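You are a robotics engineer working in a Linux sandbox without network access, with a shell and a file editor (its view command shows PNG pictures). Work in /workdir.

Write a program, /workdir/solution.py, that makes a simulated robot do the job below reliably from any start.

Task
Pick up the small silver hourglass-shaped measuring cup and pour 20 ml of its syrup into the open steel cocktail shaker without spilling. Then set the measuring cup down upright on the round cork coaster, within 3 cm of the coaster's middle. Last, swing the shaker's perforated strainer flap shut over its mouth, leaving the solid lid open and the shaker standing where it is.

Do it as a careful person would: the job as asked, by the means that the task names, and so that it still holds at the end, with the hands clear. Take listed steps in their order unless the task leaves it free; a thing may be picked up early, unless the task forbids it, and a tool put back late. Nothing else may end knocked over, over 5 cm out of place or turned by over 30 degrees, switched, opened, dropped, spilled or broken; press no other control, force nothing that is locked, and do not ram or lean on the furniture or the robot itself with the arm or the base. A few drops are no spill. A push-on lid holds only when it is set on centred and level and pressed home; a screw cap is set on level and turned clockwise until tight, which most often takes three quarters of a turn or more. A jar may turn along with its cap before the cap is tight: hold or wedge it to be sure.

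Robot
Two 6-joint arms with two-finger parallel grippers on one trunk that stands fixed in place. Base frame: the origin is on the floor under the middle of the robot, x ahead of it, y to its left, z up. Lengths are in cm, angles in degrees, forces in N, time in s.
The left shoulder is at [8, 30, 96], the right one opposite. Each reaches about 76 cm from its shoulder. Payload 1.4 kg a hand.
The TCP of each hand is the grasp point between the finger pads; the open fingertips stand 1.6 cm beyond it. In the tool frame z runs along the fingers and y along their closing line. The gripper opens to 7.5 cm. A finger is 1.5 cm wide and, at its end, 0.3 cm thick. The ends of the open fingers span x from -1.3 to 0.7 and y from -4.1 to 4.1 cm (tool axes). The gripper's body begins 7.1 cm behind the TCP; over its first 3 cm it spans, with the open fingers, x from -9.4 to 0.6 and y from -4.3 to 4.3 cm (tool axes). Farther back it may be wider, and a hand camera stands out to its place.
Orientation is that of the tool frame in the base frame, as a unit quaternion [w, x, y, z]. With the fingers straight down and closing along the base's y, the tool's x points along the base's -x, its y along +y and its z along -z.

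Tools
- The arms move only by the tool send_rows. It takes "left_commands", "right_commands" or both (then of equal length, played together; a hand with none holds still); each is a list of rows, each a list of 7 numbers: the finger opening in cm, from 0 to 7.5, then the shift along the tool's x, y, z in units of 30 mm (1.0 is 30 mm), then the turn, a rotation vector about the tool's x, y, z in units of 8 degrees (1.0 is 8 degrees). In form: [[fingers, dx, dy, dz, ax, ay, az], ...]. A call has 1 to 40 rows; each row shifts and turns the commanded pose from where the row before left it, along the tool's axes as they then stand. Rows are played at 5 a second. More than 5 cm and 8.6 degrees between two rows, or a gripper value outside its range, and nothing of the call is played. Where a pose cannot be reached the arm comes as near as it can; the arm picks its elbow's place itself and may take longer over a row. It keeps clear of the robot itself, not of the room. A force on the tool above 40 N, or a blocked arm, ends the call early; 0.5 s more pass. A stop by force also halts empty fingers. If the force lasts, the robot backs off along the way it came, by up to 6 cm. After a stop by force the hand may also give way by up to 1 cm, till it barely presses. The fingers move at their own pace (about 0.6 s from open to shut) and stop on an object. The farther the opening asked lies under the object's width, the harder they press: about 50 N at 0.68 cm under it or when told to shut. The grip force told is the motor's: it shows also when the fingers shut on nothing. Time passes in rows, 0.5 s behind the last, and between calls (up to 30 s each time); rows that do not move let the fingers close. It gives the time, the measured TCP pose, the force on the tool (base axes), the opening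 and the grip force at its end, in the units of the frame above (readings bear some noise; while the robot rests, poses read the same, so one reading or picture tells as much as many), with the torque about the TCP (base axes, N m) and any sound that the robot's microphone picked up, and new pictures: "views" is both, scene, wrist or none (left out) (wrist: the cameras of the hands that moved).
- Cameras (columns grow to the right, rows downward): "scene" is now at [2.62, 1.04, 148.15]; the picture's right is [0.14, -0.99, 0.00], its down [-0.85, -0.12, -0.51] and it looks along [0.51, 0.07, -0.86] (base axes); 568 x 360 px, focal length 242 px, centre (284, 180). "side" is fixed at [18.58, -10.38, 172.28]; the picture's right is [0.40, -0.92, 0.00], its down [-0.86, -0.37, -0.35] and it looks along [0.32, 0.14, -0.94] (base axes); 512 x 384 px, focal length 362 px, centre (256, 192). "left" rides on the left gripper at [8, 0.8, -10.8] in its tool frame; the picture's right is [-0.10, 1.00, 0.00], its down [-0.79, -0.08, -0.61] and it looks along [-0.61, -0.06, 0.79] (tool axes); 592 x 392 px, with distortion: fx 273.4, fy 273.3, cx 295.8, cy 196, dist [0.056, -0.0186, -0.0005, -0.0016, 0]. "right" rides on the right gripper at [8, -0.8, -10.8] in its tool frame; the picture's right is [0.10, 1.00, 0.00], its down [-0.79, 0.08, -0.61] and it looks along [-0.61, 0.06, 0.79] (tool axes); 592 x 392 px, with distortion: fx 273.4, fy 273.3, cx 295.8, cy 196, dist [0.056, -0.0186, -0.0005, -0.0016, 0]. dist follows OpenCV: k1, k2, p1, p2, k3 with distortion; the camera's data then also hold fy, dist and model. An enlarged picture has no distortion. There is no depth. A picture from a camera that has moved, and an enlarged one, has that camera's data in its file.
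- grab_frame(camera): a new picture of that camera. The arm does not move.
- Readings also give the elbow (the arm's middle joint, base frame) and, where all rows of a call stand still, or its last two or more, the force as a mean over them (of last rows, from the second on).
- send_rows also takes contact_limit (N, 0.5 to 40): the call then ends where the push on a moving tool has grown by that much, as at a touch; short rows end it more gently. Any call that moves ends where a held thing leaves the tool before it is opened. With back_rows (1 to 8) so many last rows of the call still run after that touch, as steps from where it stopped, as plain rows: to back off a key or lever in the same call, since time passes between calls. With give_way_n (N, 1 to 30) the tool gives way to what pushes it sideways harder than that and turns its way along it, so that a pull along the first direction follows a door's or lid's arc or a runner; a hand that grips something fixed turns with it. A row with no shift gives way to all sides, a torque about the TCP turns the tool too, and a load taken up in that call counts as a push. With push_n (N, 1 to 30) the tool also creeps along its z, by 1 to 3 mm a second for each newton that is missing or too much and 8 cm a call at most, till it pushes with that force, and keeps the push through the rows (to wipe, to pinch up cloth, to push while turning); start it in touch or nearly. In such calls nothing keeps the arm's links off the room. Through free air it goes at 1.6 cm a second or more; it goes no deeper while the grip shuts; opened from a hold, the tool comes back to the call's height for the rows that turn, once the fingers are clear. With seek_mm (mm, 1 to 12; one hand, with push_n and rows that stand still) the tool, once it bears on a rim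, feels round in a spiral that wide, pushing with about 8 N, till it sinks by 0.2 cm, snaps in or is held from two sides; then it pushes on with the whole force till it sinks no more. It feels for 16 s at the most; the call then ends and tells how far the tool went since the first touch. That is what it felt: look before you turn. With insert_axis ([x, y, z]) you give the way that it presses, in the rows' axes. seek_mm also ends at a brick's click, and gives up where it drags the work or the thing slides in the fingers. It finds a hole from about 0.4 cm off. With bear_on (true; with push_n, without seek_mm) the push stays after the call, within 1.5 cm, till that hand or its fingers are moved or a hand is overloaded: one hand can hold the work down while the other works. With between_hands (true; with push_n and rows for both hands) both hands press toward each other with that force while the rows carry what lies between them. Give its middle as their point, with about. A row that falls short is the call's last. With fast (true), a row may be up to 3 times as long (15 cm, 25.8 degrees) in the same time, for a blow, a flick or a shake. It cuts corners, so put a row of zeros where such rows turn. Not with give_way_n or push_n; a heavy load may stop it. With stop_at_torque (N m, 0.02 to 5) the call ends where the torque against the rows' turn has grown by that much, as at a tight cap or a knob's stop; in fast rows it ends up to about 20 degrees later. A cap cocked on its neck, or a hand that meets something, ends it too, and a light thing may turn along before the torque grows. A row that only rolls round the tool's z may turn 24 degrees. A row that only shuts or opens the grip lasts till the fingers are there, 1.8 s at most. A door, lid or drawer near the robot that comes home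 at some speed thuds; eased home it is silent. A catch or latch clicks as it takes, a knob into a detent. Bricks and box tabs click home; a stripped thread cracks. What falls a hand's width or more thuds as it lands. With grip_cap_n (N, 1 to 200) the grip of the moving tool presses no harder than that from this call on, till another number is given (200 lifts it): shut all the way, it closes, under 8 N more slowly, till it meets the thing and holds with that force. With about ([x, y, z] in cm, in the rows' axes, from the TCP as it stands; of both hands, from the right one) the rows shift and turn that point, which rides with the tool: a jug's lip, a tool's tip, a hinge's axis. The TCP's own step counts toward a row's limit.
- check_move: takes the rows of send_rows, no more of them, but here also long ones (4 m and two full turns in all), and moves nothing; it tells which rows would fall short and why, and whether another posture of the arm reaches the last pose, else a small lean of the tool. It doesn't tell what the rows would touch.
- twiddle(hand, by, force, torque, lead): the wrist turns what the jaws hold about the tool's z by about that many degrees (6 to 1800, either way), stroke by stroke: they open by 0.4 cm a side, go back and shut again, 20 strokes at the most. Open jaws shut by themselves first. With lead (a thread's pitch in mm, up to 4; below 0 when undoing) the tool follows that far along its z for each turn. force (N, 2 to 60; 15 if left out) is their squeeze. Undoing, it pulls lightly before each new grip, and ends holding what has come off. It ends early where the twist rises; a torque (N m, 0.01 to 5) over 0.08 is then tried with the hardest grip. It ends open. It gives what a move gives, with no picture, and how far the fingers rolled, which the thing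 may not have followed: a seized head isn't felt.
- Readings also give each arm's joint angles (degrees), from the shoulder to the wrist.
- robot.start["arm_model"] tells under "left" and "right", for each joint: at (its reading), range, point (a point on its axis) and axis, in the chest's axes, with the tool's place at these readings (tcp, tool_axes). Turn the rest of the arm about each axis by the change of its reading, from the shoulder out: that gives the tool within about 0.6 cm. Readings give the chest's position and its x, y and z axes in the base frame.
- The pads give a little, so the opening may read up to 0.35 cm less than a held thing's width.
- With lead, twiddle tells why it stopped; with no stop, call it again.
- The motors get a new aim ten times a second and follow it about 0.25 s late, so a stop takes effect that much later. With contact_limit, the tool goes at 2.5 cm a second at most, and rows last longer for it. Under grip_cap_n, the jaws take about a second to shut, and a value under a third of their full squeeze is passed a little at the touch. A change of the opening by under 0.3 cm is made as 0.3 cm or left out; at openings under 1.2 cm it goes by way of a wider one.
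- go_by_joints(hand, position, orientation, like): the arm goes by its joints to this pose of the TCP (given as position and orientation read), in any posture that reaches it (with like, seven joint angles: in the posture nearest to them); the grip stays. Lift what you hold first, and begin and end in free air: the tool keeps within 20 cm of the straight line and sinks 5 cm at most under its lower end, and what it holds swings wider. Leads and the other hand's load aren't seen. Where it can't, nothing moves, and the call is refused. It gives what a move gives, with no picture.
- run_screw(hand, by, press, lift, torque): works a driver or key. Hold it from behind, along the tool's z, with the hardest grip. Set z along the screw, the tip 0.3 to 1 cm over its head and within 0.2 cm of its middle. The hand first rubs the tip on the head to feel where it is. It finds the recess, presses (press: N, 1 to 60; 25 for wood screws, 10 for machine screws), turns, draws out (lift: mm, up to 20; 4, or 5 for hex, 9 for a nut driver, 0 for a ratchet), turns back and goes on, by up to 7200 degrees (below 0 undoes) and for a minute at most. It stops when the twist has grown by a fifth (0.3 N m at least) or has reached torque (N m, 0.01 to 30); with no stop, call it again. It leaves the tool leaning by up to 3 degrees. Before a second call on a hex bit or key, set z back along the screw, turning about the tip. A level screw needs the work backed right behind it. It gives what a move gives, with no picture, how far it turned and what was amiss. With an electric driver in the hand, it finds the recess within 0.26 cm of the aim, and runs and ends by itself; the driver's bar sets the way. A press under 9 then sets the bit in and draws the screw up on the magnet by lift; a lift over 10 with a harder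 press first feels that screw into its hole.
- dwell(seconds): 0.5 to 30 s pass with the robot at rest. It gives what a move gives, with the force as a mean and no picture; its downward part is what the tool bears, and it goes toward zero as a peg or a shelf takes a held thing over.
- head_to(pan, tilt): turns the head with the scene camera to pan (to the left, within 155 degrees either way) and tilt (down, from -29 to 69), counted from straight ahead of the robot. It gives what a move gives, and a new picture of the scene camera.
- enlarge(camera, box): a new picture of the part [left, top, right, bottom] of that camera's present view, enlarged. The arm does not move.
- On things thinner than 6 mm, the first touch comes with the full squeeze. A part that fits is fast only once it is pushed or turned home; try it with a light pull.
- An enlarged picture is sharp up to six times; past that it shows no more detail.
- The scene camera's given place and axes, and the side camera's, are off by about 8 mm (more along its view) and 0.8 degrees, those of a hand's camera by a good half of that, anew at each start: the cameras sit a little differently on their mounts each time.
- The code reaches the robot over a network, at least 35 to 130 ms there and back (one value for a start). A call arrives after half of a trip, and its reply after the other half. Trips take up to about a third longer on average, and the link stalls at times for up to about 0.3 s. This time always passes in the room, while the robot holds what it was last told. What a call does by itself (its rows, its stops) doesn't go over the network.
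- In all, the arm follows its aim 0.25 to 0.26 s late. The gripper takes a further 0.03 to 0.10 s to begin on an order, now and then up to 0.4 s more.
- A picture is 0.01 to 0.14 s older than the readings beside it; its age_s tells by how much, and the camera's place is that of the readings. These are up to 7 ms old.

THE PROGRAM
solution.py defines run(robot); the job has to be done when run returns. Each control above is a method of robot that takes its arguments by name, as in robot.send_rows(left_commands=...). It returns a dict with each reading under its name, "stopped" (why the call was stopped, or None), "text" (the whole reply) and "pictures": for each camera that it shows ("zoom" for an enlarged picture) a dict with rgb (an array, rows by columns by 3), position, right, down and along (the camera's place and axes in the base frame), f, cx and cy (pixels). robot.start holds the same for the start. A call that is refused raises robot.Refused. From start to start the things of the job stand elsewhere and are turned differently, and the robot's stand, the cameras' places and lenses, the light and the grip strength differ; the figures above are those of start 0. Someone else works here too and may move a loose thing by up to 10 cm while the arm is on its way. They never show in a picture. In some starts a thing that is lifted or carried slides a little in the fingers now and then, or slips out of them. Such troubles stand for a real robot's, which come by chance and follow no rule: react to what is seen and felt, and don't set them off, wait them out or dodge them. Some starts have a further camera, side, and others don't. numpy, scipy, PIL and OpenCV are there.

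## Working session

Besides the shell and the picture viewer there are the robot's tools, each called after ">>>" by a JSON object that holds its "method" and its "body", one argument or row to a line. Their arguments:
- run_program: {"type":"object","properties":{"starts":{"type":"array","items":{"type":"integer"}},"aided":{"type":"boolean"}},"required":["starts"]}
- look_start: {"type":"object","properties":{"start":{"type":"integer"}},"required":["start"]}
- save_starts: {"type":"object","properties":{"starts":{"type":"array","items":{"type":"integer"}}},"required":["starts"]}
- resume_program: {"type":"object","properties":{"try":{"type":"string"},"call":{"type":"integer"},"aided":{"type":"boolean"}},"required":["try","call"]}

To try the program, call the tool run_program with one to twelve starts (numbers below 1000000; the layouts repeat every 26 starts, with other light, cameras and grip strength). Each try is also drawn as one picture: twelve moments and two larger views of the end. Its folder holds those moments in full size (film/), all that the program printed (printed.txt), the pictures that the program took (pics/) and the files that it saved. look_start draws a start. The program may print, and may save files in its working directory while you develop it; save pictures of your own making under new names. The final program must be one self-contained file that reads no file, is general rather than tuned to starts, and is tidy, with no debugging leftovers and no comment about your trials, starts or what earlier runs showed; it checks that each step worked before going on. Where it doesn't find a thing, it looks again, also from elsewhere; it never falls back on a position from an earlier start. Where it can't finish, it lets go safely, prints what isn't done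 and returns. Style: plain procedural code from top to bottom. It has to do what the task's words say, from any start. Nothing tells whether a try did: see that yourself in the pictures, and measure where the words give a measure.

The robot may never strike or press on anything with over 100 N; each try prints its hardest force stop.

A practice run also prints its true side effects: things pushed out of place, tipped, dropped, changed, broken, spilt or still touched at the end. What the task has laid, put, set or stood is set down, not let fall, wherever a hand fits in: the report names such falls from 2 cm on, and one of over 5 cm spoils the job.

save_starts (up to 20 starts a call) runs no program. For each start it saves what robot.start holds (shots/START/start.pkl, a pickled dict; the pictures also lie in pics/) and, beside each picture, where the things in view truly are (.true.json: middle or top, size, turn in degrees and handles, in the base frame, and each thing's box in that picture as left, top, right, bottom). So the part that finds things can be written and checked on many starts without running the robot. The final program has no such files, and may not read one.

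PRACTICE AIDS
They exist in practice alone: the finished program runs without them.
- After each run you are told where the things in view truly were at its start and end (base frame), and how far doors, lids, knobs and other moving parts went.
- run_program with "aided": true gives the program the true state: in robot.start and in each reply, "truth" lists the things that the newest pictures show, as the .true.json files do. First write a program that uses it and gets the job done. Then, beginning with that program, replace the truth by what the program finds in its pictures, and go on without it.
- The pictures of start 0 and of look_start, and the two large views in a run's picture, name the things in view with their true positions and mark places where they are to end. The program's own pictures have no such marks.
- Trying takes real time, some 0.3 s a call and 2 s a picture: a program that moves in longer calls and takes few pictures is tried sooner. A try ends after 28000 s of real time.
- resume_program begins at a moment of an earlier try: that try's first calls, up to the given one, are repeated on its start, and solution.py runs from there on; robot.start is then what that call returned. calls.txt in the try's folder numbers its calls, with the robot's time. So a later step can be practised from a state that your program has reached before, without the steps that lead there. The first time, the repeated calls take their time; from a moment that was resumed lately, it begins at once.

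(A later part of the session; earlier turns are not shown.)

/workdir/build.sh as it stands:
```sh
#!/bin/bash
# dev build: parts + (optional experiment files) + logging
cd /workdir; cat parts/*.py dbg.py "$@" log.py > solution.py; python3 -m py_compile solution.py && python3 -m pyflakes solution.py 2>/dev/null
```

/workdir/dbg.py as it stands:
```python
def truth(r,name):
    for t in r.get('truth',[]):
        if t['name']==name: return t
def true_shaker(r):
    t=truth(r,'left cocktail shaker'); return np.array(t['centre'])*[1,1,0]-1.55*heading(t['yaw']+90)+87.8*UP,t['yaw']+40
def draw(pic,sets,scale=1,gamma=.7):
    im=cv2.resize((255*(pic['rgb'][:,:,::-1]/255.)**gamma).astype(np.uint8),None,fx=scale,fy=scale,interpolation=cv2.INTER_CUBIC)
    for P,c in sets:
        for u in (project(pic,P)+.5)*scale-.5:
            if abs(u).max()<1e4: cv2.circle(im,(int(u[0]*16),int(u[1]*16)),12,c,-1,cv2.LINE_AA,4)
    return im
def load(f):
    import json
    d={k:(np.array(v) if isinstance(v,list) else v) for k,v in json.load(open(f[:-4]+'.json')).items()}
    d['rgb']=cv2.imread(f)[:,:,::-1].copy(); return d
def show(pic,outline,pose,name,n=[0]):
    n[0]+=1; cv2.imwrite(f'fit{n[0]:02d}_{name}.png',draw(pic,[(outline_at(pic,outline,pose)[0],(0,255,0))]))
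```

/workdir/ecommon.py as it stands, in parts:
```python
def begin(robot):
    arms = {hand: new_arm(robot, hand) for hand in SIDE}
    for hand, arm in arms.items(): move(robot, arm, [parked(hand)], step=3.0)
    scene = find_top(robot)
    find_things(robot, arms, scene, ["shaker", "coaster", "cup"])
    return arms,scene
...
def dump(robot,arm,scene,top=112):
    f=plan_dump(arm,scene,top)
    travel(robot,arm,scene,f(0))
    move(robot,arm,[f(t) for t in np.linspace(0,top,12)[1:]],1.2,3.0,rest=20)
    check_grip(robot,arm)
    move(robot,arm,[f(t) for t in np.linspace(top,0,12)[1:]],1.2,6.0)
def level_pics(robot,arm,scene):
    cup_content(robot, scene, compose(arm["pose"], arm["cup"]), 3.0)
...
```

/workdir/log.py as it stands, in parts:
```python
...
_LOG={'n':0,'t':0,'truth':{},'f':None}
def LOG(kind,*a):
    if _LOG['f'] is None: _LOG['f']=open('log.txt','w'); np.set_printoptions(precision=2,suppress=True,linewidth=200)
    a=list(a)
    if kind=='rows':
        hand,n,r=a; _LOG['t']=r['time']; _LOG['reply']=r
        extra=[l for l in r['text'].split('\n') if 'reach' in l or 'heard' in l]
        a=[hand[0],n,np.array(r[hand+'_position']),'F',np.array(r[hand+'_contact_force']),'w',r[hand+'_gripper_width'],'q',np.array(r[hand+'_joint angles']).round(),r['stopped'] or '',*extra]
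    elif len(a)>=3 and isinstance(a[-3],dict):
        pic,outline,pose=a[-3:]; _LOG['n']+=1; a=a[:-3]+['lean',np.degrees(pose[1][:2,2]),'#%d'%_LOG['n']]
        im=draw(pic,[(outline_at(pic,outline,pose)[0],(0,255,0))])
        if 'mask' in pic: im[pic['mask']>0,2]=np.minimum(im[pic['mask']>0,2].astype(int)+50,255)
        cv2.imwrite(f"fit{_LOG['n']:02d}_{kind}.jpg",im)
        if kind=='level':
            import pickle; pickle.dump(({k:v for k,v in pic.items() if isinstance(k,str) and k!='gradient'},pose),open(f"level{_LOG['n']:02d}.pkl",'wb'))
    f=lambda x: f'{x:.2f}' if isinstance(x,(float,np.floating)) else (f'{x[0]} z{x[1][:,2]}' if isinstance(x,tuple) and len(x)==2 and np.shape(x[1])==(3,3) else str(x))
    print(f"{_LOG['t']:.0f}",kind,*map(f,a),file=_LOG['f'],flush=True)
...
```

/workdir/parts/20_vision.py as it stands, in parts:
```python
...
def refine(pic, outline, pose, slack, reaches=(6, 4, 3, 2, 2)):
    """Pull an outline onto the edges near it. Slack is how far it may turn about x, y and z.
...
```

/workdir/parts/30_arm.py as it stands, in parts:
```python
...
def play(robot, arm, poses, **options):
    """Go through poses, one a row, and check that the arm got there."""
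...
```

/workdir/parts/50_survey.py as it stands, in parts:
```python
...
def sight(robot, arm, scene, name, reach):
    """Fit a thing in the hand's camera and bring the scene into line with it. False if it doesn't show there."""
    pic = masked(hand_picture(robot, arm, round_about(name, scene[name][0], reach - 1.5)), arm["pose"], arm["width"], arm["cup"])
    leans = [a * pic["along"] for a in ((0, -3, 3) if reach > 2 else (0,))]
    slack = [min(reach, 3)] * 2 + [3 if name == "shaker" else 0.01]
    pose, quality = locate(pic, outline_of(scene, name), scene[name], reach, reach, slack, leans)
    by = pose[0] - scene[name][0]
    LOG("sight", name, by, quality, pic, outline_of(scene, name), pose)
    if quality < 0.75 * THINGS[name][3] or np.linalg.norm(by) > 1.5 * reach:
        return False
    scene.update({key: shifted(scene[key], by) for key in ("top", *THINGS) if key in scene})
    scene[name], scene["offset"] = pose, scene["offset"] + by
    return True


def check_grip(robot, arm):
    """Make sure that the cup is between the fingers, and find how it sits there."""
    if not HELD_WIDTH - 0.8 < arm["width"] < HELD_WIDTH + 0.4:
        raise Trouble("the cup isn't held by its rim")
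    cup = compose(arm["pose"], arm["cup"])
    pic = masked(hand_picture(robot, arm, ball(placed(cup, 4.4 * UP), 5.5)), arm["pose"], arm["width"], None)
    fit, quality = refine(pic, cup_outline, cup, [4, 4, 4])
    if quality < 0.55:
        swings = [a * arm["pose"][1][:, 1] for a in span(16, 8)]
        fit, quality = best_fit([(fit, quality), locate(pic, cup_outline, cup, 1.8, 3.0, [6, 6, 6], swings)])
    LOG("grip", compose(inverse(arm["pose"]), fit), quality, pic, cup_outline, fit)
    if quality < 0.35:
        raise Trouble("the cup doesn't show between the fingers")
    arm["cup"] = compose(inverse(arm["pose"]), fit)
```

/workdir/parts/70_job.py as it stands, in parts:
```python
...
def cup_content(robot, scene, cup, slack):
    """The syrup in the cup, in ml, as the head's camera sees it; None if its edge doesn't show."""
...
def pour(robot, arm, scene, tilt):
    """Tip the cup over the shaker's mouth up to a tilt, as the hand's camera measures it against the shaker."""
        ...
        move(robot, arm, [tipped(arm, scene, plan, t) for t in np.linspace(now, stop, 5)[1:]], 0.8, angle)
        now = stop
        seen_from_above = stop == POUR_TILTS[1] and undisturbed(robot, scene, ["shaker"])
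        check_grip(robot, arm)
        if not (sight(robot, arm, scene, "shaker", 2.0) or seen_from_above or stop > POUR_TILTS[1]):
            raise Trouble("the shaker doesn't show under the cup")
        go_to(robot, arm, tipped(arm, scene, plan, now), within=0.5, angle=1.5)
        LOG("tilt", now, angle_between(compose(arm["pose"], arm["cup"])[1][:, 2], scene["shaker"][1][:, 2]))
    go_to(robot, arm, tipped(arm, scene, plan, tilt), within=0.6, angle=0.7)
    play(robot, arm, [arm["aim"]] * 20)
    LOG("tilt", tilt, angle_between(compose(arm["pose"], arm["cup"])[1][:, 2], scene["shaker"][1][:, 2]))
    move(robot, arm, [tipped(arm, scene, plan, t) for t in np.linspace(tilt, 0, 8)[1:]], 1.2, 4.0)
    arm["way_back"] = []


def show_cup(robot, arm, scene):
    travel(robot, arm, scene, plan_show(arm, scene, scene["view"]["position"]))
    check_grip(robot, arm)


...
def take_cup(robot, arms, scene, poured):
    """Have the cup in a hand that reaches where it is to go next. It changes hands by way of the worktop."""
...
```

```bash
cd /workdir; df -h . | tail -1; du -sh runs; python3 - <<'E'
s=open('log.py').read()
s=s.replace("""        if kind=='level':
            import pickle; pickle.dump(({k:v for k,v in pic.items() if isinstance(k,str) and k!='gradient'},pose),open(f"level{_LOG['n']:02d}.pkl",'wb'))
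""","""        import pickle,gzip; pickle.dump(({k:v for k,v in pic.items() if isinstance(k,str) and k!='gradient'},pose,_LOG.get('prior'),dict(_LOG['truth']),_LOG.get('reply',{}).get('time')),gzip.open(f"{kind}{_LOG['n']:02d}.pkl.gz",'wb',1))
""")
s=s.replace("    a=list(a)\n","    a=list(a)\n    if kind=='prior': _LOG['prior']=a; return\n")
open('log.py','w').write(s)
s=open('parts/50_survey.py').read()
s=s.replace("""    leans = [a * pic["along"]""","""    LOG("prior", scene[name], reach, scene["opening"], arm["pose"])
    leans = [a * pic["along"]""")
s=s.replace("""    fit, quality = refine(pic, cup_outline, cup, [4, 4, 4])
""","""    LOG("prior", cup, arm["pose"], arm["width"])
    fit, quality = refine(pic, cup_outline, cup, [4, 4, 4])
""")
open('parts/50_survey.py','w').write(s)
E
cat > x5.py <<'E'
def run(robot):
    j=truth(robot.start,'jigger'); tilt=[58,62,66,70,74,78][int(abs(j['yaw']))%6]
    arms,scene=begin(robot)
    cup_content(robot, scene, scene["cup"], 0.5)
    arm=take_cup(robot,arms,scene,False)
    pour(robot,arm,scene,tilt)
    print('tilt',tilt)
    show_cup(robot,arm,scene); level_pics(robot,arm,scene)
    dump(robot,arm,scene)
E
sed -i 's/^    go_to(robot, arm, tipped(arm, scene, plan, tilt), within=0.6, angle=0.7)$/&/' parts/70_job.py
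python3 - <<'E'
s=open('/workdir/parts/70_job.py').read()
s=s.replace("""    play(robot, arm, [arm["aim"]] * 20)
""","""    play(robot, arm, [arm["aim"]] * 20)
    check_grip(robot, arm)
""")
open('/workdir/parts/70_job.py','w').write(s)
s=open('/workdir/ecommon.py').read()
s+='''
def quiet(run):
    def safe(robot):
        try: run(robot)
        except Trouble as t: print('TROUBLE',t)
    return safe
'''
open('/workdir/ecommon.py','w').write(s)
E
echo 'run=quiet(run)' >> x5.py; ./build.sh ecommon.py x5.py
```

```text
/dev/vda        252G  2.1G   80G   3% /
482M	runs
```

>>> {"method": "run_program", "body": {
  "starts": [6,7,8,9,10,11,12,13,14,15,17,18],
  "aided": true
}}

```text
start 6: the program ran to its end; ended at 124 s after 76 calls; force stops 0; side effects: spilled 7 ml or g; jigger is still touched; something was spilt; picture: runs/020_start6/film.png
truly, at the start (base frame, cm): jigger middle [45.7, 26.5, 76.4], turned -86.0 degrees; left cocktail shaker middle [65.1, -9.2, 79.9], turned -102.0 degrees; coaster middle [37.0, -3.8, 72.3], turned 27.0 degrees; left cocktail shaker strainer middle [65.8, -13.2, 92.5], turned to 102.0 degrees (shut 0.0, open 104.0); glasswasher program dial middle [29.1, 19.0, 64.7], turned to 0.0 degrees (shut 0.0, open 240.0); glasswasher start button middle [30.0, -7.0, 64.1], slid to -0.0 (shut 0.0, open 0.2); shot glass middle [70.3, 14.1, 75.0], turned 0.0 degrees; bottle cooler door middle [34.9, -51.6, 49.8], turned to 0.0 degrees (shut 0.0, open 112.0)
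truly, at the end (base frame, cm): jigger middle [48.1, 15.1, 98.9], turned -105.0 degrees; left cocktail shaker middle [65.1, -9.2, 79.9], turned -102.0 degrees; coaster middle [37.0, -3.8, 72.3], turned 27.0 degrees; left cocktail shaker strainer middle [65.8, -13.2, 92.5], turned to 102.2 degrees (shut 0.0, open 104.0); left cocktail shaker lid middle [68.1, -5.3, 91.8], turned to 102.9 degrees (shut 0.0, open 104.0); shot glass middle [70.3, 14.1, 75.0], turned 0.0 degrees; glasswasher start button middle [30.0, -7.0, 64.1], slid to -0.0 (shut 0.0, open 0.2); glasswasher program dial middle [29.1, 19.0, 64.7], turned to 0.0 degrees (shut 0.0, open 240.0)
truly, parts that move: left cocktail shaker strainer turns from 0 (shut) to 104 (open) degrees: 102 at the start, 102 to 102.2 on the way, 102.2 at the end; glasswasher program dial turns from 0 (shut) to 240 (open) degrees: 0 at the start, 0 to 0 on the way, 0 at the end; glasswasher start button slides from 0 (shut) to 2 (open) mm: -0 at the start, -0 to -0 on the way, -0 at the end; bottle cooler door turns from 0 (shut) to 112 (open) degrees: 0 at the start, 0 to 0 on the way, 0 at the end; glasswasher power button slides from 0 (shut) to 2 (open) mm: -0 at the start, -0 to -0 on the way, -0 at the end; left cocktail shaker lid turns from 0 (shut) to 104 (open) degrees: 102.1 at the start, 102.1 to 102.9 on the way, 102.9 at the end; glasswasher door turns from 0 (shut) to 88 (open) degrees: -0 at the start, -0 to -0 on the way, -0 at the end; machine isolator switch turns from 0 (shut) to 90 (open) degrees: 90 at the start, 90 to 90 on the way, 90 at the end
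tilt 66
real 653 s

start 7: the program ran to its end; ended at 120 s after 75 calls; force stops 0; side effects: jigger is still touched; picture: runs/020_start7/film.png
truly, at the start (base frame, cm): jigger middle [30.4, -1.6, 76.4], turned 173.0 degrees; left cocktail shaker middle [47.1, 2.6, 79.9], turned -51.0 degrees; coaster middle [52.8, -15.6, 72.3], turned 24.0 degrees; left cocktail shaker strainer middle [50.6, 0.7, 92.5], turned to 102.0 degrees (shut 0.0, open 104.0); shot glass middle [50.6, 22.3, 75.0], turned 45.0 degrees; left cocktail shaker lid middle [46.0, 7.4, 91.9], turned to 102.1 degrees (shut 0.0, open 104.0); glasswasher start button middle [47.4, -26.2, 64.1], slid to -0.0 (shut 0.0, open 0.2); glasswasher program dial middle [28.3, -8.4, 64.7], turned to 0.0 degrees (shut 0.0, open 240.0)
truly, at the end (base frame, cm): jigger middle [31.2, -6.5, 99.2], turned -118.0 degrees; left cocktail shaker middle [47.1, 2.6, 79.9], turned -51.0 degrees; coaster middle [52.8, -15.6, 72.3], turned 24.0 degrees; left cocktail shaker strainer middle [50.7, 0.7, 92.5], turned to 102.2 degrees (shut 0.0, open 104.0); left cocktail shaker lid middle [46.0, 7.5, 91.8], turned to 102.9 degrees (shut 0.0, open 104.0); glasswasher start button middle [47.4, -26.2, 64.1], slid to -0.0 (shut 0.0, open 0.2); glasswasher program dial middle [28.3, -8.4, 64.7], turned to 0.0 degrees (shut 0.0, open 240.0); shot glass middle [50.6, 22.3, 75.0], turned 45.0 degrees
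truly, parts that move: left cocktail shaker strainer turns from 0 (shut) to 104 (open) degrees: 102 at the start, 102 to 102.2 on the way, 102.2 at the end; left cocktail shaker lid turns from 0 (shut) to 104 (open) degrees: 102.1 at the start, 102.1 to 102.9 on the way, 102.9 at the end; glasswasher start button slides from 0 (shut) to 2 (open) mm: -0 at the start, -0 to -0 on the way, -0 at the end; glasswasher program dial turns from 0 (shut) to 240 (open) degrees: 0 at the start, 0 to 0 on the way, 0 at the end; glasswasher door turns from 0 (shut) to 88 (open) degrees: -0 at the start, -0 to -0 on the way, -0 at the end; machine isolator switch turns from 0 (shut) to 90 (open) degrees: 90 at the start, 90 to 90 on the way, 90 at the end
tilt 78
real 559 s

start 8: the program ran to its end; ended at 130 s after 82 calls; force stops 0; side effects: spilled 7 ml or g; jigger is still touched; something was spilt; picture: runs/020_start8/film.png
truly, at the start (base frame, cm): jigger middle [35.1, 5.2, 76.4], turned -62.0 degrees; left cocktail shaker middle [70.6, 6.9, 79.9], turned 1.0 degrees; coaster middle [56.3, -13.7, 72.3], turned 112.0 degrees; left cocktail shaker strainer middle [74.3, 8.5, 92.5], turned to 102.0 degrees (shut 0.0, open 104.0); glasswasher start button middle [50.9, -29.7, 64.1], slid to -0.0 (shut 0.0, open 0.2); shot glass middle [64.6, 29.3, 75.0], turned 45.0 degrees; glasswasher program dial middle [31.9, -12.0, 64.7], turned to 0.0 degrees (shut 0.0, open 240.0); left cocktail shaker lid middle [66.1, 8.9, 91.9], turned to 102.1 degrees (shut 0.0, open 104.0)
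truly, at the end (base frame, cm): jigger middle [47.8, 15.1, 98.6], turned -36.0 degrees; left cocktail shaker middle [70.6, 6.9, 79.9], turned 1.0 degrees; coaster middle [56.3, -13.7, 72.3], turned 112.0 degrees; left cocktail shaker strainer middle [74.3, 8.5, 92.5], turned to 102.2 degrees (shut 0.0, open 104.0); left cocktail shaker lid middle [66.1, 9.0, 91.8], turned to 103.0 degrees (shut 0.0, open 104.0); shot glass middle [64.6, 29.3, 75.0], turned 45.0 degrees; glasswasher program dial middle [31.9, -12.0, 64.7], turned to 0.0 degrees (shut 0.0, open 240.0); glasswasher start button middle [50.9, -29.7, 64.1], slid to -0.0 (shut 0.0, open 0.2); glasswasher power button middle [25.4, -4.3, 64.1], slid to -0.0 (shut 0.0, open 0.2)
truly, parts that move: left cocktail shaker strainer turns from 0 (shut) to 104 (open) degrees: 102 at the start, 102 to 102.2 on the way, 102.2 at the end; glasswasher start button slides from 0 (shut) to 2 (open) mm: -0 at the start, -0 to -0 on the way, -0 at the end; glasswasher program dial turns from 0 (shut) to 240 (open) degrees: 0 at the start, 0 to 0 on the way, 0 at the end; left cocktail shaker lid turns from 0 (shut) to 104 (open) degrees: 102.1 at the start, 102.1 to 103 on the way, 103 at the end; machine isolator switch turns from 0 (shut) to 90 (open) degrees: 90 at the start, 90 to 90 on the way, 90 at the end; glasswasher power button slides from 0 (shut) to 2 (open) mm: -0 at the start, -0 to -0 on the way, -0 at the end
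tilt 66
real 687 s

start 9: the program ran to its end; ended at 44 s after 37 calls; force stops 0; side effects: jigger is still touched; picture: runs/020_start9/film.png
truly, at the start (base frame, cm): jigger middle [42.1, -4.7, 76.4], turned -66.0 degrees; left cocktail shaker middle [62.6, 8.1, 79.9], turned 163.0 degrees; coaster middle [62.7, -11.0, 72.3], turned -109.0 degrees; left cocktail shaker strainer middle [58.6, 7.7, 92.5], turned to 102.0 degrees (shut 0.0, open 104.0); shot glass middle [57.0, 21.2, 75.0], turned 45.0 degrees; glasswasher start button middle [47.4, -26.2, 64.1], slid to -0.0 (shut 0.0, open 0.2); glasswasher program dial middle [28.3, -8.4, 64.7], turned to 0.0 degrees (shut 0.0, open 240.0); left cocktail shaker lid middle [66.2, 4.8, 91.9], turned to 102.1 degrees (shut 0.0, open 104.0)
truly, at the end (base frame, cm): jigger middle [57.8, -14.1, 84.4], turned -115.0 degrees; left cocktail shaker middle [62.6, 8.1, 79.9], turned 163.0 degrees; coaster middle [62.7, -11.0, 72.3], turned -109.0 degrees; left cocktail shaker strainer middle [58.6, 7.7, 92.5], turned to 102.0 degrees (shut 0.0, open 104.0); left cocktail shaker lid middle [66.2, 4.8, 91.9], turned to 102.1 degrees (shut 0.0, open 104.0); shot glass middle [57.0, 21.2, 75.0], turned 45.0 degrees; glasswasher program dial middle [28.3, -8.4, 64.7], turned to 0.0 degrees (shut 0.0, open 240.0); machine isolator switch middle [89.4, 1.0, 101.2], turned to 90.0 degrees (shut 0.0, open 90.0)
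truly, parts that move: left cocktail shaker strainer turns from 0 (shut) to 104 (open) degrees: 102 at the start, 102 to 102 on the way, 102 at the end; glasswasher start button slides from 0 (shut) to 2 (open) mm: -0 at the start, -0 to -0 on the way, -0 at the end; glasswasher program dial turns from 0 (shut) to 240 (open) degrees: 0 at the start, 0 to 0 on the way, 0 at the end; left cocktail shaker lid turns from 0 (shut) to 104 (open) degrees: 102.1 at the start, 102.1 to 102.1 on the way, 102.1 at the end; glasswasher door turns from 0 (shut) to 88 (open) degrees: -0 at the start, -0 to -0 on the way, -0 at the end; machine isolator switch turns from 0 (shut) to 90 (open) degrees: 90 at the start, 90 to 90 on the way, 90 at the end
TROUBLE the right hand has no clear way
real 115 s

start 10: the program ran to its end; ended at 124 s after 74 calls; force stops 0; side effects: jigger is still touched; something was spilt; picture: runs/020_start10/film.png
truly, at the start (base frame, cm): jigger middle [42.1, 11.1, 76.4], turned -106.0 degrees; left cocktail shaker middle [61.3, 15.3, 79.9], turned -160.0 degrees; coaster middle [36.3, -4.2, 72.3], turned -96.0 degrees; left cocktail shaker strainer middle [58.3, 12.6, 92.5], turned to 102.0 degrees (shut 0.0, open 104.0); shot glass middle [50.3, 27.9, 75.0], turned 45.0 degrees; glasswasher start button middle [47.4, -26.2, 64.1], slid to -0.0 (shut 0.0, open 0.2); left cocktail shaker lid middle [66.2, 14.7, 91.9], turned to 102.1 degrees (shut 0.0, open 104.0); glasswasher program dial middle [28.3, -8.4, 64.7], turned to 0.0 degrees (shut 0.0, open 240.0)
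truly, at the end (base frame, cm): jigger middle [47.9, 6.4, 99.6], turned -104.0 degrees; left cocktail shaker middle [61.3, 15.3, 79.9], turned -160.0 degrees; coaster middle [36.3, -4.2, 72.3], turned -96.0 degrees; left cocktail shaker strainer middle [58.3, 12.6, 92.5], turned to 102.1 degrees (shut 0.0, open 104.0); left cocktail shaker lid middle [66.2, 14.7, 91.9], turned to 102.4 degrees (shut 0.0, open 104.0); shot glass middle [50.3, 27.9, 75.0], turned 45.0 degrees; glasswasher start button middle [47.4, -26.2, 64.1], slid to -0.0 (shut 0.0, open 0.2); glasswasher program dial middle [28.3, -8.4, 64.7], turned to 0.0 degrees (shut 0.0, open 240.0); machine isolator switch middle [89.4, 1.0, 101.2], turned to 90.0 degrees (shut 0.0, open 90.0)
truly, parts that move: left cocktail shaker strainer turns from 0 (shut) to 104 (open) degrees: 102 at the start, 102 to 102.1 on the way, 102.1 at the end; glasswasher start button slides from 0 (shut) to 2 (open) mm: -0 at the start, -0 to -0 on the way, -0 at the end; left cocktail shaker lid turns from 0 (shut) to 104 (open) degrees: 102.1 at the start, 102.1 to 102.4 on the way, 102.4 at the end; glasswasher program dial turns from 0 (shut) to 240 (open) degrees: 0 at the start, 0 to 0 on the way, 0 at the end; machine isolator switch turns from 0 (shut) to 90 (open) degrees: 90 at the start, 90 to 90 on the way, 90 at the end
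tilt 74
real 560 s

start 11: the program ran to its end; ended at 114 s after 75 calls; force stops 0; side effects: spilled 9 ml or g; jigger is still touched; something was spilt; picture: runs/020_start11/film.png
truly, at the start (base frame, cm): jigger middle [46.3, 1.6, 76.4], turned -121.0 degrees; left cocktail shaker middle [66.8, 9.8, 79.9], turned 42.0 degrees; coaster middle [67.3, -7.9, 72.3], turned -127.0 degrees; left cocktail shaker strainer middle [68.5, 13.4, 92.5], turned to 102.0 degrees (shut 0.0, open 104.0); shot glass middle [61.8, 26.4, 75.0], turned 45.0 degrees; glasswasher start button middle [50.9, -29.7, 64.1], slid to -0.0 (shut 0.0, open 0.2); glasswasher program dial middle [31.9, -12.0, 64.7], turned to 0.0 degrees (shut 0.0, open 240.0); left cocktail shaker lid middle [62.1, 8.4, 91.9], turned to 102.1 degrees (shut 0.0, open 104.0)
truly, at the end (base frame, cm): jigger middle [47.9, 15.2, 98.8], turned -122.0 degrees; left cocktail shaker middle [66.8, 9.8, 79.9], turned 42.0 degrees; coaster middle [67.3, -7.9, 72.3], turned -127.0 degrees; left cocktail shaker strainer middle [68.5, 13.4, 92.5], turned to 102.1 degrees (shut 0.0, open 104.0); left cocktail shaker lid middle [62.1, 8.4, 91.9], turned to 102.4 degrees (shut 0.0, open 104.0); shot glass middle [61.8, 26.4, 75.0], turned 45.0 degrees; glasswasher program dial middle [31.9, -12.0, 64.7], turned to 0.0 degrees (shut 0.0, open 240.0); glasswasher start button middle [50.9, -29.7, 64.1], slid to -0.0 (shut 0.0, open 0.2); glasswasher power button middle [25.4, -4.3, 64.1], slid to -0.0 (shut 0.0, open 0.2)
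truly, parts that move: left cocktail shaker strainer turns from 0 (shut) to 104 (open) degrees: 102 at the start, 102 to 102.1 on the way, 102.1 at the end; glasswasher start button slides from 0 (shut) to 2 (open) mm: -0 at the start, -0 to -0 on the way, -0 at the end; glasswasher program dial turns from 0 (shut) to 240 (open) degrees: 0 at the start, 0 to 0 on the way, 0 at the end; left cocktail shaker lid turns from 0 (shut) to 104 (open) degrees: 102.1 at the start, 102.1 to 102.4 on the way, 102.4 at the end; glasswasher door turns from 0 (shut) to 88 (open) degrees: -0 at the start, -0 to -0 on the way, -0 at the end; machine isolator switch turns from 0 (shut) to 90 (open) degrees: 90 at the start, 90 to 90 on the way, 90 at the end; glasswasher power button slides from 0 (shut) to 2 (open) mm: -0 at the start, -0 to -0 on the way, -0 at the end
tilt 62
real 598 s

start 12: the program ran to its end; ended at 122 s after 80 calls; force stops 0; side effects: spilled 10 ml or g; jigger is still touched; something was spilt; picture: runs/020_start12/film.png
truly, at the start (base frame, cm): jigger middle [40.5, 4.6, 76.4], turned 168.0 degrees; left cocktail shaker middle [56.2, 10.9, 79.9], turned -111.0 degrees; coaster middle [52.0, -15.8, 72.3], turned 77.0 degrees; left cocktail shaker strainer middle [56.2, 6.9, 92.5], turned to 102.0 degrees (shut 0.0, open 104.0); shot glass middle [51.0, 27.2, 75.0], turned 45.0 degrees; left cocktail shaker lid middle [59.7, 14.3, 91.9], turned to 102.1 degrees (shut 0.0, open 104.0); glasswasher start button middle [47.4, -26.2, 64.1], slid to -0.0 (shut 0.0, open 0.2); glasswasher program dial middle [28.3, -8.4, 64.7], turned to 0.0 degrees (shut 0.0, open 240.0)
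truly, at the end (base frame, cm): jigger middle [47.2, -14.9, 99.8], turned 159.0 degrees; left cocktail shaker middle [56.2, 10.9, 79.9], turned -111.0 degrees; coaster middle [52.0, -15.8, 72.3], turned 77.0 degrees; left cocktail shaker strainer middle [56.2, 6.9, 92.5], turned to 102.2 degrees (shut 0.0, open 104.0); shot glass middle [51.0, 27.2, 75.0], turned 45.0 degrees; left cocktail shaker lid middle [59.8, 14.3, 91.8], turned to 103.0 degrees (shut 0.0, open 104.0); glasswasher program dial middle [28.3, -8.4, 64.7], turned to 0.0 degrees (shut 0.0, open 240.0)
truly, parts that move: left cocktail shaker strainer turns from 0 (shut) to 104 (open) degrees: 102 at the start, 102 to 102.2 on the way, 102.2 at the end; left cocktail shaker lid turns from 0 (shut) to 104 (open) degrees: 102.1 at the start, 102.1 to 103 on the way, 103 at the end; glasswasher start button slides from 0 (shut) to 2 (open) mm: -0 at the start, -0 to -0 on the way, -0 at the end; glasswasher program dial turns from 0 (shut) to 240 (open) degrees: 0 at the start, 0 to 0 on the way, 0 at the end; glasswasher door turns from 0 (shut) to 88 (open) degrees: -0 at the start, -0 to -0 on the way, -0 at the end; machine isolator switch turns from 0 (shut) to 90 (open) degrees: 90 at the start, 90 to 90 on the way, 90 at the end
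tilt 58
real 625 s

start 13: the program ran to its end; ended at 42 s after 33 calls; force stops 0; side effects: jigger tipped; spilled 23 ml or g; jigger was dropped, not set down; something was spilt; picture: runs/020_start13/film.png
truly, at the start (base frame, cm): jigger middle [41.2, 11.0, 76.4], turned -128.0 degrees; left cocktail shaker middle [69.0, 3.0, 79.9], turned 19.0 degrees; coaster middle [42.1, -2.1, 72.3], turned 147.0 degrees; left cocktail shaker strainer middle [72.0, 5.7, 92.5], turned to 102.0 degrees (shut 0.0, open 104.0); shot glass middle [53.7, 25.4, 75.0], turned 45.0 degrees; glasswasher start button middle [50.9, -22.6, 64.1], slid to -0.0 (shut 0.0, open 0.2); glasswasher program dial middle [31.9, -4.9, 64.7], turned to 0.0 degrees (shut 0.0, open 240.0); left cocktail shaker lid middle [64.1, 3.5, 91.9], turned to 102.1 degrees (shut 0.0, open 104.0)
truly, at the end (base frame, cm): jigger middle [37.3, 5.0, 74.0], turned -91.0 degrees; left cocktail shaker middle [69.0, 3.0, 79.9], turned 19.0 degrees; coaster middle [42.1, -2.1, 72.3], turned 147.0 degrees; left cocktail shaker strainer middle [72.0, 5.7, 92.5], turned to 102.0 degrees (shut 0.0, open 104.0); left cocktail shaker lid middle [64.1, 3.5, 91.9], turned to 102.1 degrees (shut 0.0, open 104.0); glasswasher program dial middle [31.9, -4.9, 64.7], turned to 0.0 degrees (shut 0.0, open 240.0); shot glass middle [53.7, 25.4, 75.0], turned 45.0 degrees
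truly, parts that move: left cocktail shaker strainer turns from 0 (shut) to 104 (open) degrees: 102 at the start, 102 to 102 on the way, 102 at the end; glasswasher start button slides from 0 (shut) to 2 (open) mm: -0 at the start, -0 to -0 on the way, -0 at the end; glasswasher program dial turns from 0 (shut) to 240 (open) degrees: 0 at the start, 0 to 0 on the way, 0 at the end; left cocktail shaker lid turns from 0 (shut) to 104 (open) degrees: 102.1 at the start, 102.1 to 102.1 on the way, 102.1 at the end; glasswasher door turns from 0 (shut) to 88 (open) degrees: -0 at the start, -0 to -0 on the way, -0 at the end
TROUBLE the right arm didn't get through: stopped in row 8 (right hand): the held thing left the tool; the commanded pose is now the measured one
real 120 s

start 14: the program ran to its end; ended at 118 s after 79 calls; force stops 0; side effects: spilled 4 ml or g; jigger is still touched; something was spilt; picture: runs/020_start14/film.png
truly, at the start (base frame, cm): jigger middle [39.2, 1.6, 76.4], turned 177.0 degrees; left cocktail shaker middle [64.5, 8.3, 79.9], turned -108.0 degrees; coaster middle [55.1, 0.1, 72.3], turned 142.0 degrees; left cocktail shaker strainer middle [64.8, 4.3, 92.5], turned to 102.0 degrees (shut 0.0, open 104.0); shot glass middle [58.1, 29.8, 75.0], turned 45.0 degrees; glasswasher start button middle [47.4, -26.2, 64.1], slid to -0.0 (shut 0.0, open 0.2); left cocktail shaker lid middle [67.8, 11.9, 91.9], turned to 102.1 degrees (shut 0.0, open 104.0); glasswasher program dial middle [28.3, -8.4, 64.7], turned to 0.0 degrees (shut 0.0, open 240.0)
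truly, at the end (base frame, cm): jigger middle [32.4, -5.0, 98.0], turned -116.0 degrees; left cocktail shaker middle [64.5, 8.3, 79.9], turned -108.0 degrees; coaster middle [55.1, 0.1, 72.3], turned 142.0 degrees; left cocktail shaker strainer middle [64.8, 4.3, 92.5], turned to 102.1 degrees (shut 0.0, open 104.0); glasswasher program dial middle [28.3, -8.4, 64.7], turned to 0.0 degrees (shut 0.0, open 240.0); glasswasher start button middle [47.4, -26.2, 64.1], slid to -0.0 (shut 0.0, open 0.2); left cocktail shaker lid middle [67.8, 11.9, 91.9], turned to 102.5 degrees (shut 0.0, open 104.0)
truly, parts that move: left cocktail shaker strainer turns from 0 (shut) to 104 (open) degrees: 102 at the start, 102 to 102.1 on the way, 102.1 at the end; glasswasher start button slides from 0 (shut) to 2 (open) mm: -0 at the start, -0 to -0 on the way, -0 at the end; left cocktail shaker lid turns from 0 (shut) to 104 (open) degrees: 102.1 at the start, 102.1 to 102.5 on the way, 102.5 at the end; glasswasher program dial turns from 0 (shut) to 240 (open) degrees: 0 at the start, 0 to 0 on the way, 0 at the end; glasswasher door turns from 0 (shut) to 88 (open) degrees: -0 at the start, -0 to -0 on the way, -0 at the end; machine isolator switch turns from 0 (shut) to 90 (open) degrees: 90 at the start, 90 to 90 on the way, 90 at the end
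tilt 70
real 605 s

start 15: the program ran to its end; ended at 128 s after 78 calls; force stops 0; side effects: spilled 4 ml or g; jigger is still touched; something was spilt; picture: runs/020_start15/film.png
truly, at the start (base frame, cm): jigger middle [43.5, 9.8, 76.4], turned -70.0 degrees; left cocktail shaker middle [65.1, 13.5, 79.9], turned -18.0 degrees; coaster middle [66.9, -7.4, 72.3], turned 48.0 degrees; left cocktail shaker strainer middle [69.1, 13.8, 92.5], turned to 102.0 degrees (shut 0.0, open 104.0); shot glass middle [58.2, 22.8, 75.0], turned 45.0 degrees; left cocktail shaker lid middle [61.5, 16.9, 91.9], turned to 102.1 degrees (shut 0.0, open 104.0); glasswasher start button middle [54.4, -26.2, 64.1], slid to -0.0 (shut 0.0, open 0.2); glasswasher program dial middle [35.4, -8.4, 64.7], turned to 0.0 degrees (shut 0.0, open 240.0); glasswasher power button middle [29.0, -0.7, 64.1], slid to -0.0 (shut 0.0, open 0.2)
truly, at the end (base frame, cm): jigger middle [48.1, 15.2, 98.9], turned -70.0 degrees; left cocktail shaker middle [65.1, 13.5, 79.9], turned -18.0 degrees; coaster middle [66.9, -7.4, 72.3], turned 48.0 degrees; left cocktail shaker strainer middle [69.1, 13.8, 92.5], turned to 102.1 degrees (shut 0.0, open 104.0); left cocktail shaker lid middle [61.5, 16.9, 91.9], turned to 102.8 degrees (shut 0.0, open 104.0); shot glass middle [58.2, 22.8, 75.0], turned 45.0 degrees; glasswasher program dial middle [35.4, -8.4, 64.7], turned to 0.0 degrees (shut 0.0, open 240.0); glasswasher start button middle [54.4, -26.2, 64.1], slid to -0.0 (shut 0.0, open 0.2)
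truly, parts that move: left cocktail shaker strainer turns from 0 (shut) to 104 (open) degrees: 102 at the start, 102 to 102.1 on the way, 102.1 at the end; left cocktail shaker lid turns from 0 (shut) to 104 (open) degrees: 102.1 at the start, 102.1 to 102.8 on the way, 102.8 at the end; glasswasher start button slides from 0 (shut) to 2 (open) mm: -0 at the start, -0 to -0 on the way, -0 at the end; glasswasher program dial turns from 0 (shut) to 240 (open) degrees: 0 at the start, 0 to 0 on the way, 0 at the end; glasswasher power button slides from 0 (shut) to 2 (open) mm: -0 at the start, -0 to -0 on the way, -0 at the end; glasswasher door turns from 0 (shut) to 88 (open) degrees: -0 at the start, -0 to -0 on the way, -0 at the end; machine isolator switch turns from 0 (shut) to 90 (open) degrees: 90 at the start, 90 to 90 on the way, 90 at the end
tilt 74
real 634 s

start 17: the program ran to its end; ended at 110 s after 73 calls; force stops 0; side effects: jigger is still touched; picture: runs/020_start17/film.png
truly, at the start (base frame, cm): jigger middle [51.7, 15.1, 76.4], turned 53.0 degrees; left cocktail shaker middle [59.2, 4.4, 79.9], turned -168.0 degrees; coaster middle [50.4, -12.4, 72.3], turned 104.0 degrees; left cocktail shaker strainer middle [55.8, 2.1, 92.5], turned to 102.0 degrees (shut 0.0, open 104.0); shot glass middle [62.1, 33.8, 75.0], turned 45.0 degrees; glasswasher start button middle [50.9, -22.6, 64.1], slid to -0.0 (shut 0.0, open 0.2); glasswasher program dial middle [31.9, -4.9, 64.7], turned to 0.0 degrees (shut 0.0, open 240.0); left cocktail shaker lid middle [63.9, 3.2, 91.9], turned to 102.1 degrees (shut 0.0, open 104.0)
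truly, at the end (base frame, cm): jigger middle [47.6, 15.3, 98.9], turned 33.0 degrees; left cocktail shaker middle [59.2, 4.4, 79.9], turned -168.0 degrees; coaster middle [50.4, -12.4, 72.3], turned 104.0 degrees; left cocktail shaker strainer middle [55.8, 2.1, 92.5], turned to 102.0 degrees (shut 0.0, open 104.0); left cocktail shaker lid middle [64.0, 3.2, 91.9], turned to 102.3 degrees (shut 0.0, open 104.0); shot glass middle [62.1, 33.8, 75.0], turned 45.0 degrees; glasswasher start button middle [50.9, -22.6, 64.1], slid to -0.0 (shut 0.0, open 0.2); glasswasher program dial middle [31.9, -4.9, 64.7], turned to 0.0 degrees (shut 0.0, open 240.0)
truly, parts that move: left cocktail shaker strainer turns from 0 (shut) to 104 (open) degrees: 102 at the start, 102 to 102 on the way, 102 at the end; glasswasher start button slides from 0 (shut) to 2 (open) mm: -0 at the start, -0 to -0 on the way, -0 at the end; glasswasher program dial turns from 0 (shut) to 240 (open) degrees: 0 at the start, 0 to 0 on the way, 0 at the end; left cocktail shaker lid turns from 0 (shut) to 104 (open) degrees: 102.1 at the start, 102.1 to 102.3 on the way, 102.3 at the end; machine isolator switch turns from 0 (shut) to 90 (open) degrees: 90 at the start, 90 to 90 on the way, 90 at the end
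tilt 78
real 548 s

start 18: the program ran to its end; ended at 134 s after 80 calls; force stops 0; side effects: jigger is still touched; picture: runs/020_start18/film.png
truly, at the start (base frame, cm): jigger middle [27.9, 3.5, 76.4], turned 124.0 degrees; left cocktail shaker middle [46.5, -4.7, 79.9], turned -112.0 degrees; coaster middle [57.4, -17.0, 72.3], turned -79.0 degrees; left cocktail shaker strainer middle [46.5, -8.7, 92.5], turned to 102.0 degrees (shut 0.0, open 104.0); shot glass middle [47.5, 19.2, 75.0], turned 45.0 degrees; glasswasher start button middle [47.4, -26.2, 64.1], slid to -0.0 (shut 0.0, open 0.2); left cocktail shaker lid middle [50.1, -1.3, 91.9], turned to 102.1 degrees (shut 0.0, open 104.0); glasswasher program dial middle [28.3, -8.4, 64.7], turned to 0.0 degrees (shut 0.0, open 240.0)
truly, at the end (base frame, cm): jigger middle [31.2, 6.8, 98.6], turned 43.0 degrees; left cocktail shaker middle [46.5, -4.7, 79.9], turned -112.0 degrees; coaster middle [57.4, -17.0, 72.3], turned -79.0 degrees; left cocktail shaker strainer middle [46.5, -8.7, 92.5], turned to 102.0 degrees (shut 0.0, open 104.0); left cocktail shaker lid middle [50.1, -1.3, 91.9], turned to 102.3 degrees (shut 0.0, open 104.0); shot glass middle [47.5, 19.2, 75.0], turned 45.0 degrees; glasswasher program dial middle [28.3, -8.4, 64.7], turned to 0.0 degrees (shut 0.0, open 240.0)
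truly, parts that move: left cocktail shaker strainer turns from 0 (shut) to 104 (open) degrees: 102 at the start, 102 to 102 on the way, 102 at the end; glasswasher start button slides from 0 (shut) to 2 (open) mm: -0 at the start, -0 to -0 on the way, -0 at the end; left cocktail shaker lid turns from 0 (shut) to 104 (open) degrees: 102.1 at the start, 102.1 to 102.3 on the way, 102.3 at the end; glasswasher program dial turns from 0 (shut) to 240 (open) degrees: 0 at the start, 0 to 0 on the way, 0 at the end; glasswasher power button slides from 0 (shut) to 2 (open) mm: -0 at the start, -0 to -0 on the way, -0 at the end; glasswasher door turns from 0 (shut) to 88 (open) degrees: -0 at the start, -0 to -0 on the way, -0 at the end
tilt 74
real 581 s
```

```bash
cd /workdir; for s in 6 7 8 9 10 11 12 13 14 15 17 18; do echo == $s; python3 - <<E
import re
L=open('runs/020_start$s/log.txt').read().split('\n')
print(' w:',*[w for w,p in zip((W:=[re.search(r' w ([\d.]+)',l).group(1) for l in L if ' rows ' in l]),[0]+W) if w!=p and float(w)<7])
print(' grip:',*[l.split()[0]+re.sub(r' +',' ',l[l.index('['):l.index(']')+1]) for l in L if ' grip ' in l])
for k,l in enumerate(L):
    if ' tilt ' in l: last=k
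    if ' pour ' in l: print(' ',l)
try: print(' ',L[last],[x for x in L[:last] if 'true cup' in x][-1], '| levels',*[l.split()[2] for l in L if ' level ' in l])
except NameError: pass
E
done
```

```text
== 6
== 7
== 8
== 9
== 10
== 11
== 12
== 13
== 14
== 15
== 17
== 18  File "<stdin>", line 3
SyntaxError: assignment expression cannot be used in a comprehension iterable expression
  File "<stdin>", line 3
SyntaxError: assignment expression cannot be used in a comprehension iterable expression
  File "<stdin>", line 3
SyntaxError: assignment expression cannot be used in a comprehension iterable expression
  File "<stdin>", line 3
SyntaxError: assignment expression cannot be used in a comprehension iterable expression
  File "<stdin>", line 3
SyntaxError: assignment expression cannot be used in a comprehension iterable expression
  File "<stdin>", line 3
SyntaxError: assignment expression cannot be used in a comprehension iterable expression
  File "<stdin>", line 3
SyntaxError: assignment expression cannot be used in a comprehension iterable expression
  File "<stdin>", line 3
SyntaxError: assignment expression cannot be used in a comprehension iterable expression
  File "<stdin>", line 3
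SyntaxError: assignment expression cannot be used in a comprehension iterable expression
  File "<stdin>", line 3
SyntaxError: assignment expression cannot be used in a comprehension iterable expression
  File "<stdin>", line 3
SyntaxError: assignment expression cannot be used in a comprehension iterable expression
  File "<stdin>", line 3
SyntaxError: assignment expression cannot be used in a comprehension iterable expression
```

```bash
cd /workdir; cat > summ.py <<'E'
import re,sys,glob
for d in sorted(glob.glob('runs/%s_start*'%sys.argv[1]),key=lambda d:int(d.split('start')[1])):
    L=open(d+'/log.txt').read().split('\n'); print('==',d)
    W=[re.search(r' w ([-\d.]+)',l).group(1) for l in L if ' rows ' in l]
    print(' w:',*[w for w,p in zip(W,[0]+W) if w!=p and float(w)<7],'| grip x,z:',*['%.1f,%.1f'%tuple(map(float,l[l.index('[')+1:l.index(']')].split()[::2])) for l in L if ' grip ' in l])
    last=None
    for k,l in enumerate(L):
        if ' tilt ' in l: last=k
        if ' pour ' in l: pour=l
    if last: print(' ',re.sub(' +',' ',pour),'|',L[last],'true',([x for x in L[:last] if 'true cup' in x] or ['?'])[-1].split()[-1], '| levels',*[l.split()[2] for l in L if ' level ' in l])
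E
python3 summ.py 020; tail -8 runs/020_start13/log.txt | cut -c1-200;  tail -8 runs/020_start9/log.txt | cut -c1-200
```

```text
== runs/020_start6
 w: 4.20 4.14 4.12 4.10 4.07 4.03 | grip x,z: 7.3,3.2 7.2,3.2 7.3,3.2 7.2,3.2 7.3,3.3 7.3,3.2 7.2,3.2 7.2,3.2 7.2,3.3 7.0,3.6 7.0,3.7
  44 pour 0.32 [-44.84 90. 11. 10. 9. 8. 7. 8. 9. ] | 81 tilt 66 66.02 true 67 | levels 8.01 7.87 7.89 5.57 5.71 5.57
== runs/020_start7
 w: 4.22 4.18 4.15 4.11 4.05 | grip x,z: 7.1,3.0 7.1,3.1 7.1,3.1 7.1,3.0 7.1,3.0 7.1,3.0 7.1,3.1 7.1,3.0 7.1,2.9 7.1,3.1 7.1,2.9
  44 pour 0.89 [14.14 45. 12. 11. 10. 9. 8. 8. 9. ] | 80 tilt 78 78.60 true 78 | levels 7.84 7.80 7.84 3.98 4.03 4.03
== runs/020_start8
 w: 4.24 4.25 4.21 4.18 4.17 4.14 4.10 4.09 4.08 4.07 4.06 4.03 | grip x,z: 7.2,3.2 7.3,3.4 7.4,3.1 7.4,3.2 7.4,3.1 7.3,3.2 7.3,3.2 7.1,4.0 7.1,4.0 7.0,4.0 7.0,4.0
  44 pour 0.74 [-1.33 75. 12. 11. 11. 11. 11. 12. 12. ] | 92 tilt 66 66.10 true 65 | levels 7.94 7.83 7.83 5.77 5.79 5.76
== runs/020_start9
 w: 4.10 | grip x,z: 7.3,3.1 7.2,3.2 7.2,3.2
== runs/020_start10
 w: 4.15 4.06 4.03 | grip x,z: 7.2,2.9 7.2,2.9 7.1,3.0 7.2,2.7 7.1,2.9 7.1,3.0 7.1,3.0 7.1,3.0 7.1,3.1 7.1,3.1 6.9,3.7
  40 pour 0.89 [-53.3 -45. 12. 11. 10. 9. 8. 8. 9. ] | 83 tilt 74 73.18 true 74 | levels 7.82 7.81 7.80 4.44 4.49 4.63
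== runs/020_start11
 w: 4.24 4.21 | grip x,z: 7.3,3.1 7.2,3.1 7.3,3.1 7.3,3.0 7.3,3.0 7.3,3.0 7.3,3.0 7.4,3.0 7.4,2.9 7.2,3.2 7.2,3.1
  41 pour 0.46 [10.01 75. 16. 15. 14. 13. 12. 13. 13. ] | 78 tilt 62 61.74 true 61 | levels 7.86 7.87 7.87 6.01 5.92 5.92
== runs/020_start12
 w: 4.22 4.20 | grip x,z: 7.5,2.9 7.4,2.9 7.5,2.8 7.4,2.8 7.5,2.8 7.4,2.9 7.5,2.9 7.4,3.0 7.3,3.0 7.4,2.9 7.3,2.9
  48 pour 0.83 [ 0.29 -60. 12. 11. 10. 9. 8. 8. 9. ] | 86 tilt 58 57.85 true 59 | levels 7.88 7.89 7.90 5.86 5.76 5.91
== runs/020_start13
 w: 4.08 0.44 | grip x,z: 7.1,3.0 7.1,3.0
== runs/020_start14
 w: 4.14 4.12 4.09 | grip x,z: 7.3,3.0 7.3,3.0 7.3,3.1 7.2,3.1 7.2,3.2 7.1,3.2 7.2,3.3 7.1,3.3 7.1,3.4 7.1,3.2 7.2,3.2
  42 pour 0.42 [-20.67 60. 11. 10. 9. 8. 7. 7. 7. ] | 80 tilt 70 69.10 true 69 | levels 7.81 7.81 7.82 5.00 5.03 5.01
== runs/020_start15
 w: 4.09 | grip x,z: 6.9,3.2 6.9,3.2 7.0,3.1 7.0,3.1 7.0,3.0 7.0,3.1 7.0,3.1 7.0,3.1 7.0,3.2 6.9,3.3 6.8,3.3
  48 pour 0.93 [23.41 45. 12. 11. 10. 9. 8. 8. 9. ] | 91 tilt 74 73.80 true 74 | levels 7.86 7.86 7.85 4.96 4.97 5.07
== runs/020_start17
 w: 4.15 4.12 | grip x,z: 7.2,3.1 7.2,3.1 7.2,3.1 7.2,3.2 7.2,3.1 7.2,3.1 7.0,3.3 7.0,3.3 7.1,3.2 7.2,3.0 7.1,3.1
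  39 pour 0.88 [-74.43 -45. 12. 11. 10. 9. 8. 7. 7. ] | 75 tilt 78 77.90 true 78 | levels 7.87 7.87 7.87 8.34 8.39 8.25
== runs/020_start18
 w: 4.22 4.18 4.11 | grip x,z: 7.3,3.1 7.3,3.1 7.2,3.3 7.3,3.1 7.3,3.1 7.3,3.1 7.4,3.1 7.3,3.2 7.4,3.0 7.3,3.1 7.3,3.1
  54 pour 0.87 [-16.16 -45. 12. 11. 10. 9. 8. 8. 9. ] | 97 tilt 74 75.11 true 74 | levels 7.75 7.73 7.73 4.28 4.54 4.52
35 rows r 8 [41.19 10.72 79.63] F [ 0.3 -2.2  0. ] w 4.08 q [ 37.  50.   0. 106. -37.  43. -16.] 
35    true cup [41.2, 11.1, 76.4] 1
35 grip [ 7.1  -0.02  3.05] z[-0.94 -0.02 -0.34] 0.69 lean [ 6.96 -0.72] #7
38 rows r 10 [41.17 10.29 82.85] F [-1.   0.7 -3.2] w 4.08 q [ 37.  44.   0. 106. -28.  43. -16.] 
38    true cup [40.9, 10.8, 79.5] 3
38 grip [ 7.08 -0.04  3.  ] z[-0.94 -0.02 -0.33] 0.66 lean [8.97 1.3 ] #8
38 route 0.89 4 [ 65.41 -11.81  89.03] z[ 0.88  0.35 -0.33]
42 rows r 27 [41.56  3.43 91.57] F [1.9 0.3 2.8] w 0.44 q [ 33.  20.   0. 122. -26.  56. -10.] stopped in row 8 (right hand): the held thing left the tool; the commanded pose is now the measured one
42 grip [ 7.24 -0.02  3.23] z[-0.93 -0.01 -0.36] 0.69 lean [ 0.95 -0.19] #9
42 survey shaker [62.91 10.23 87.79] 0.61
42 survey coaster [ 62.79 -10.67  72.59] 0.64
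42 survey glass [56.57 21.59 71.99] 0.75
42    true cup [57.8, -14.1, 84.4] 2
42 sight shaker [1.15 0.21 1.01] 0.51 lean [-0.41 -0.99] #10
42 pour 0.45 [  24.86 -105.     13.     12.     13.     14.     15.     15.     16.  ]
42 route -0.35 3 [ 61.28  12.12 100.93] z[ 0.85  0.4  -0.35]
```

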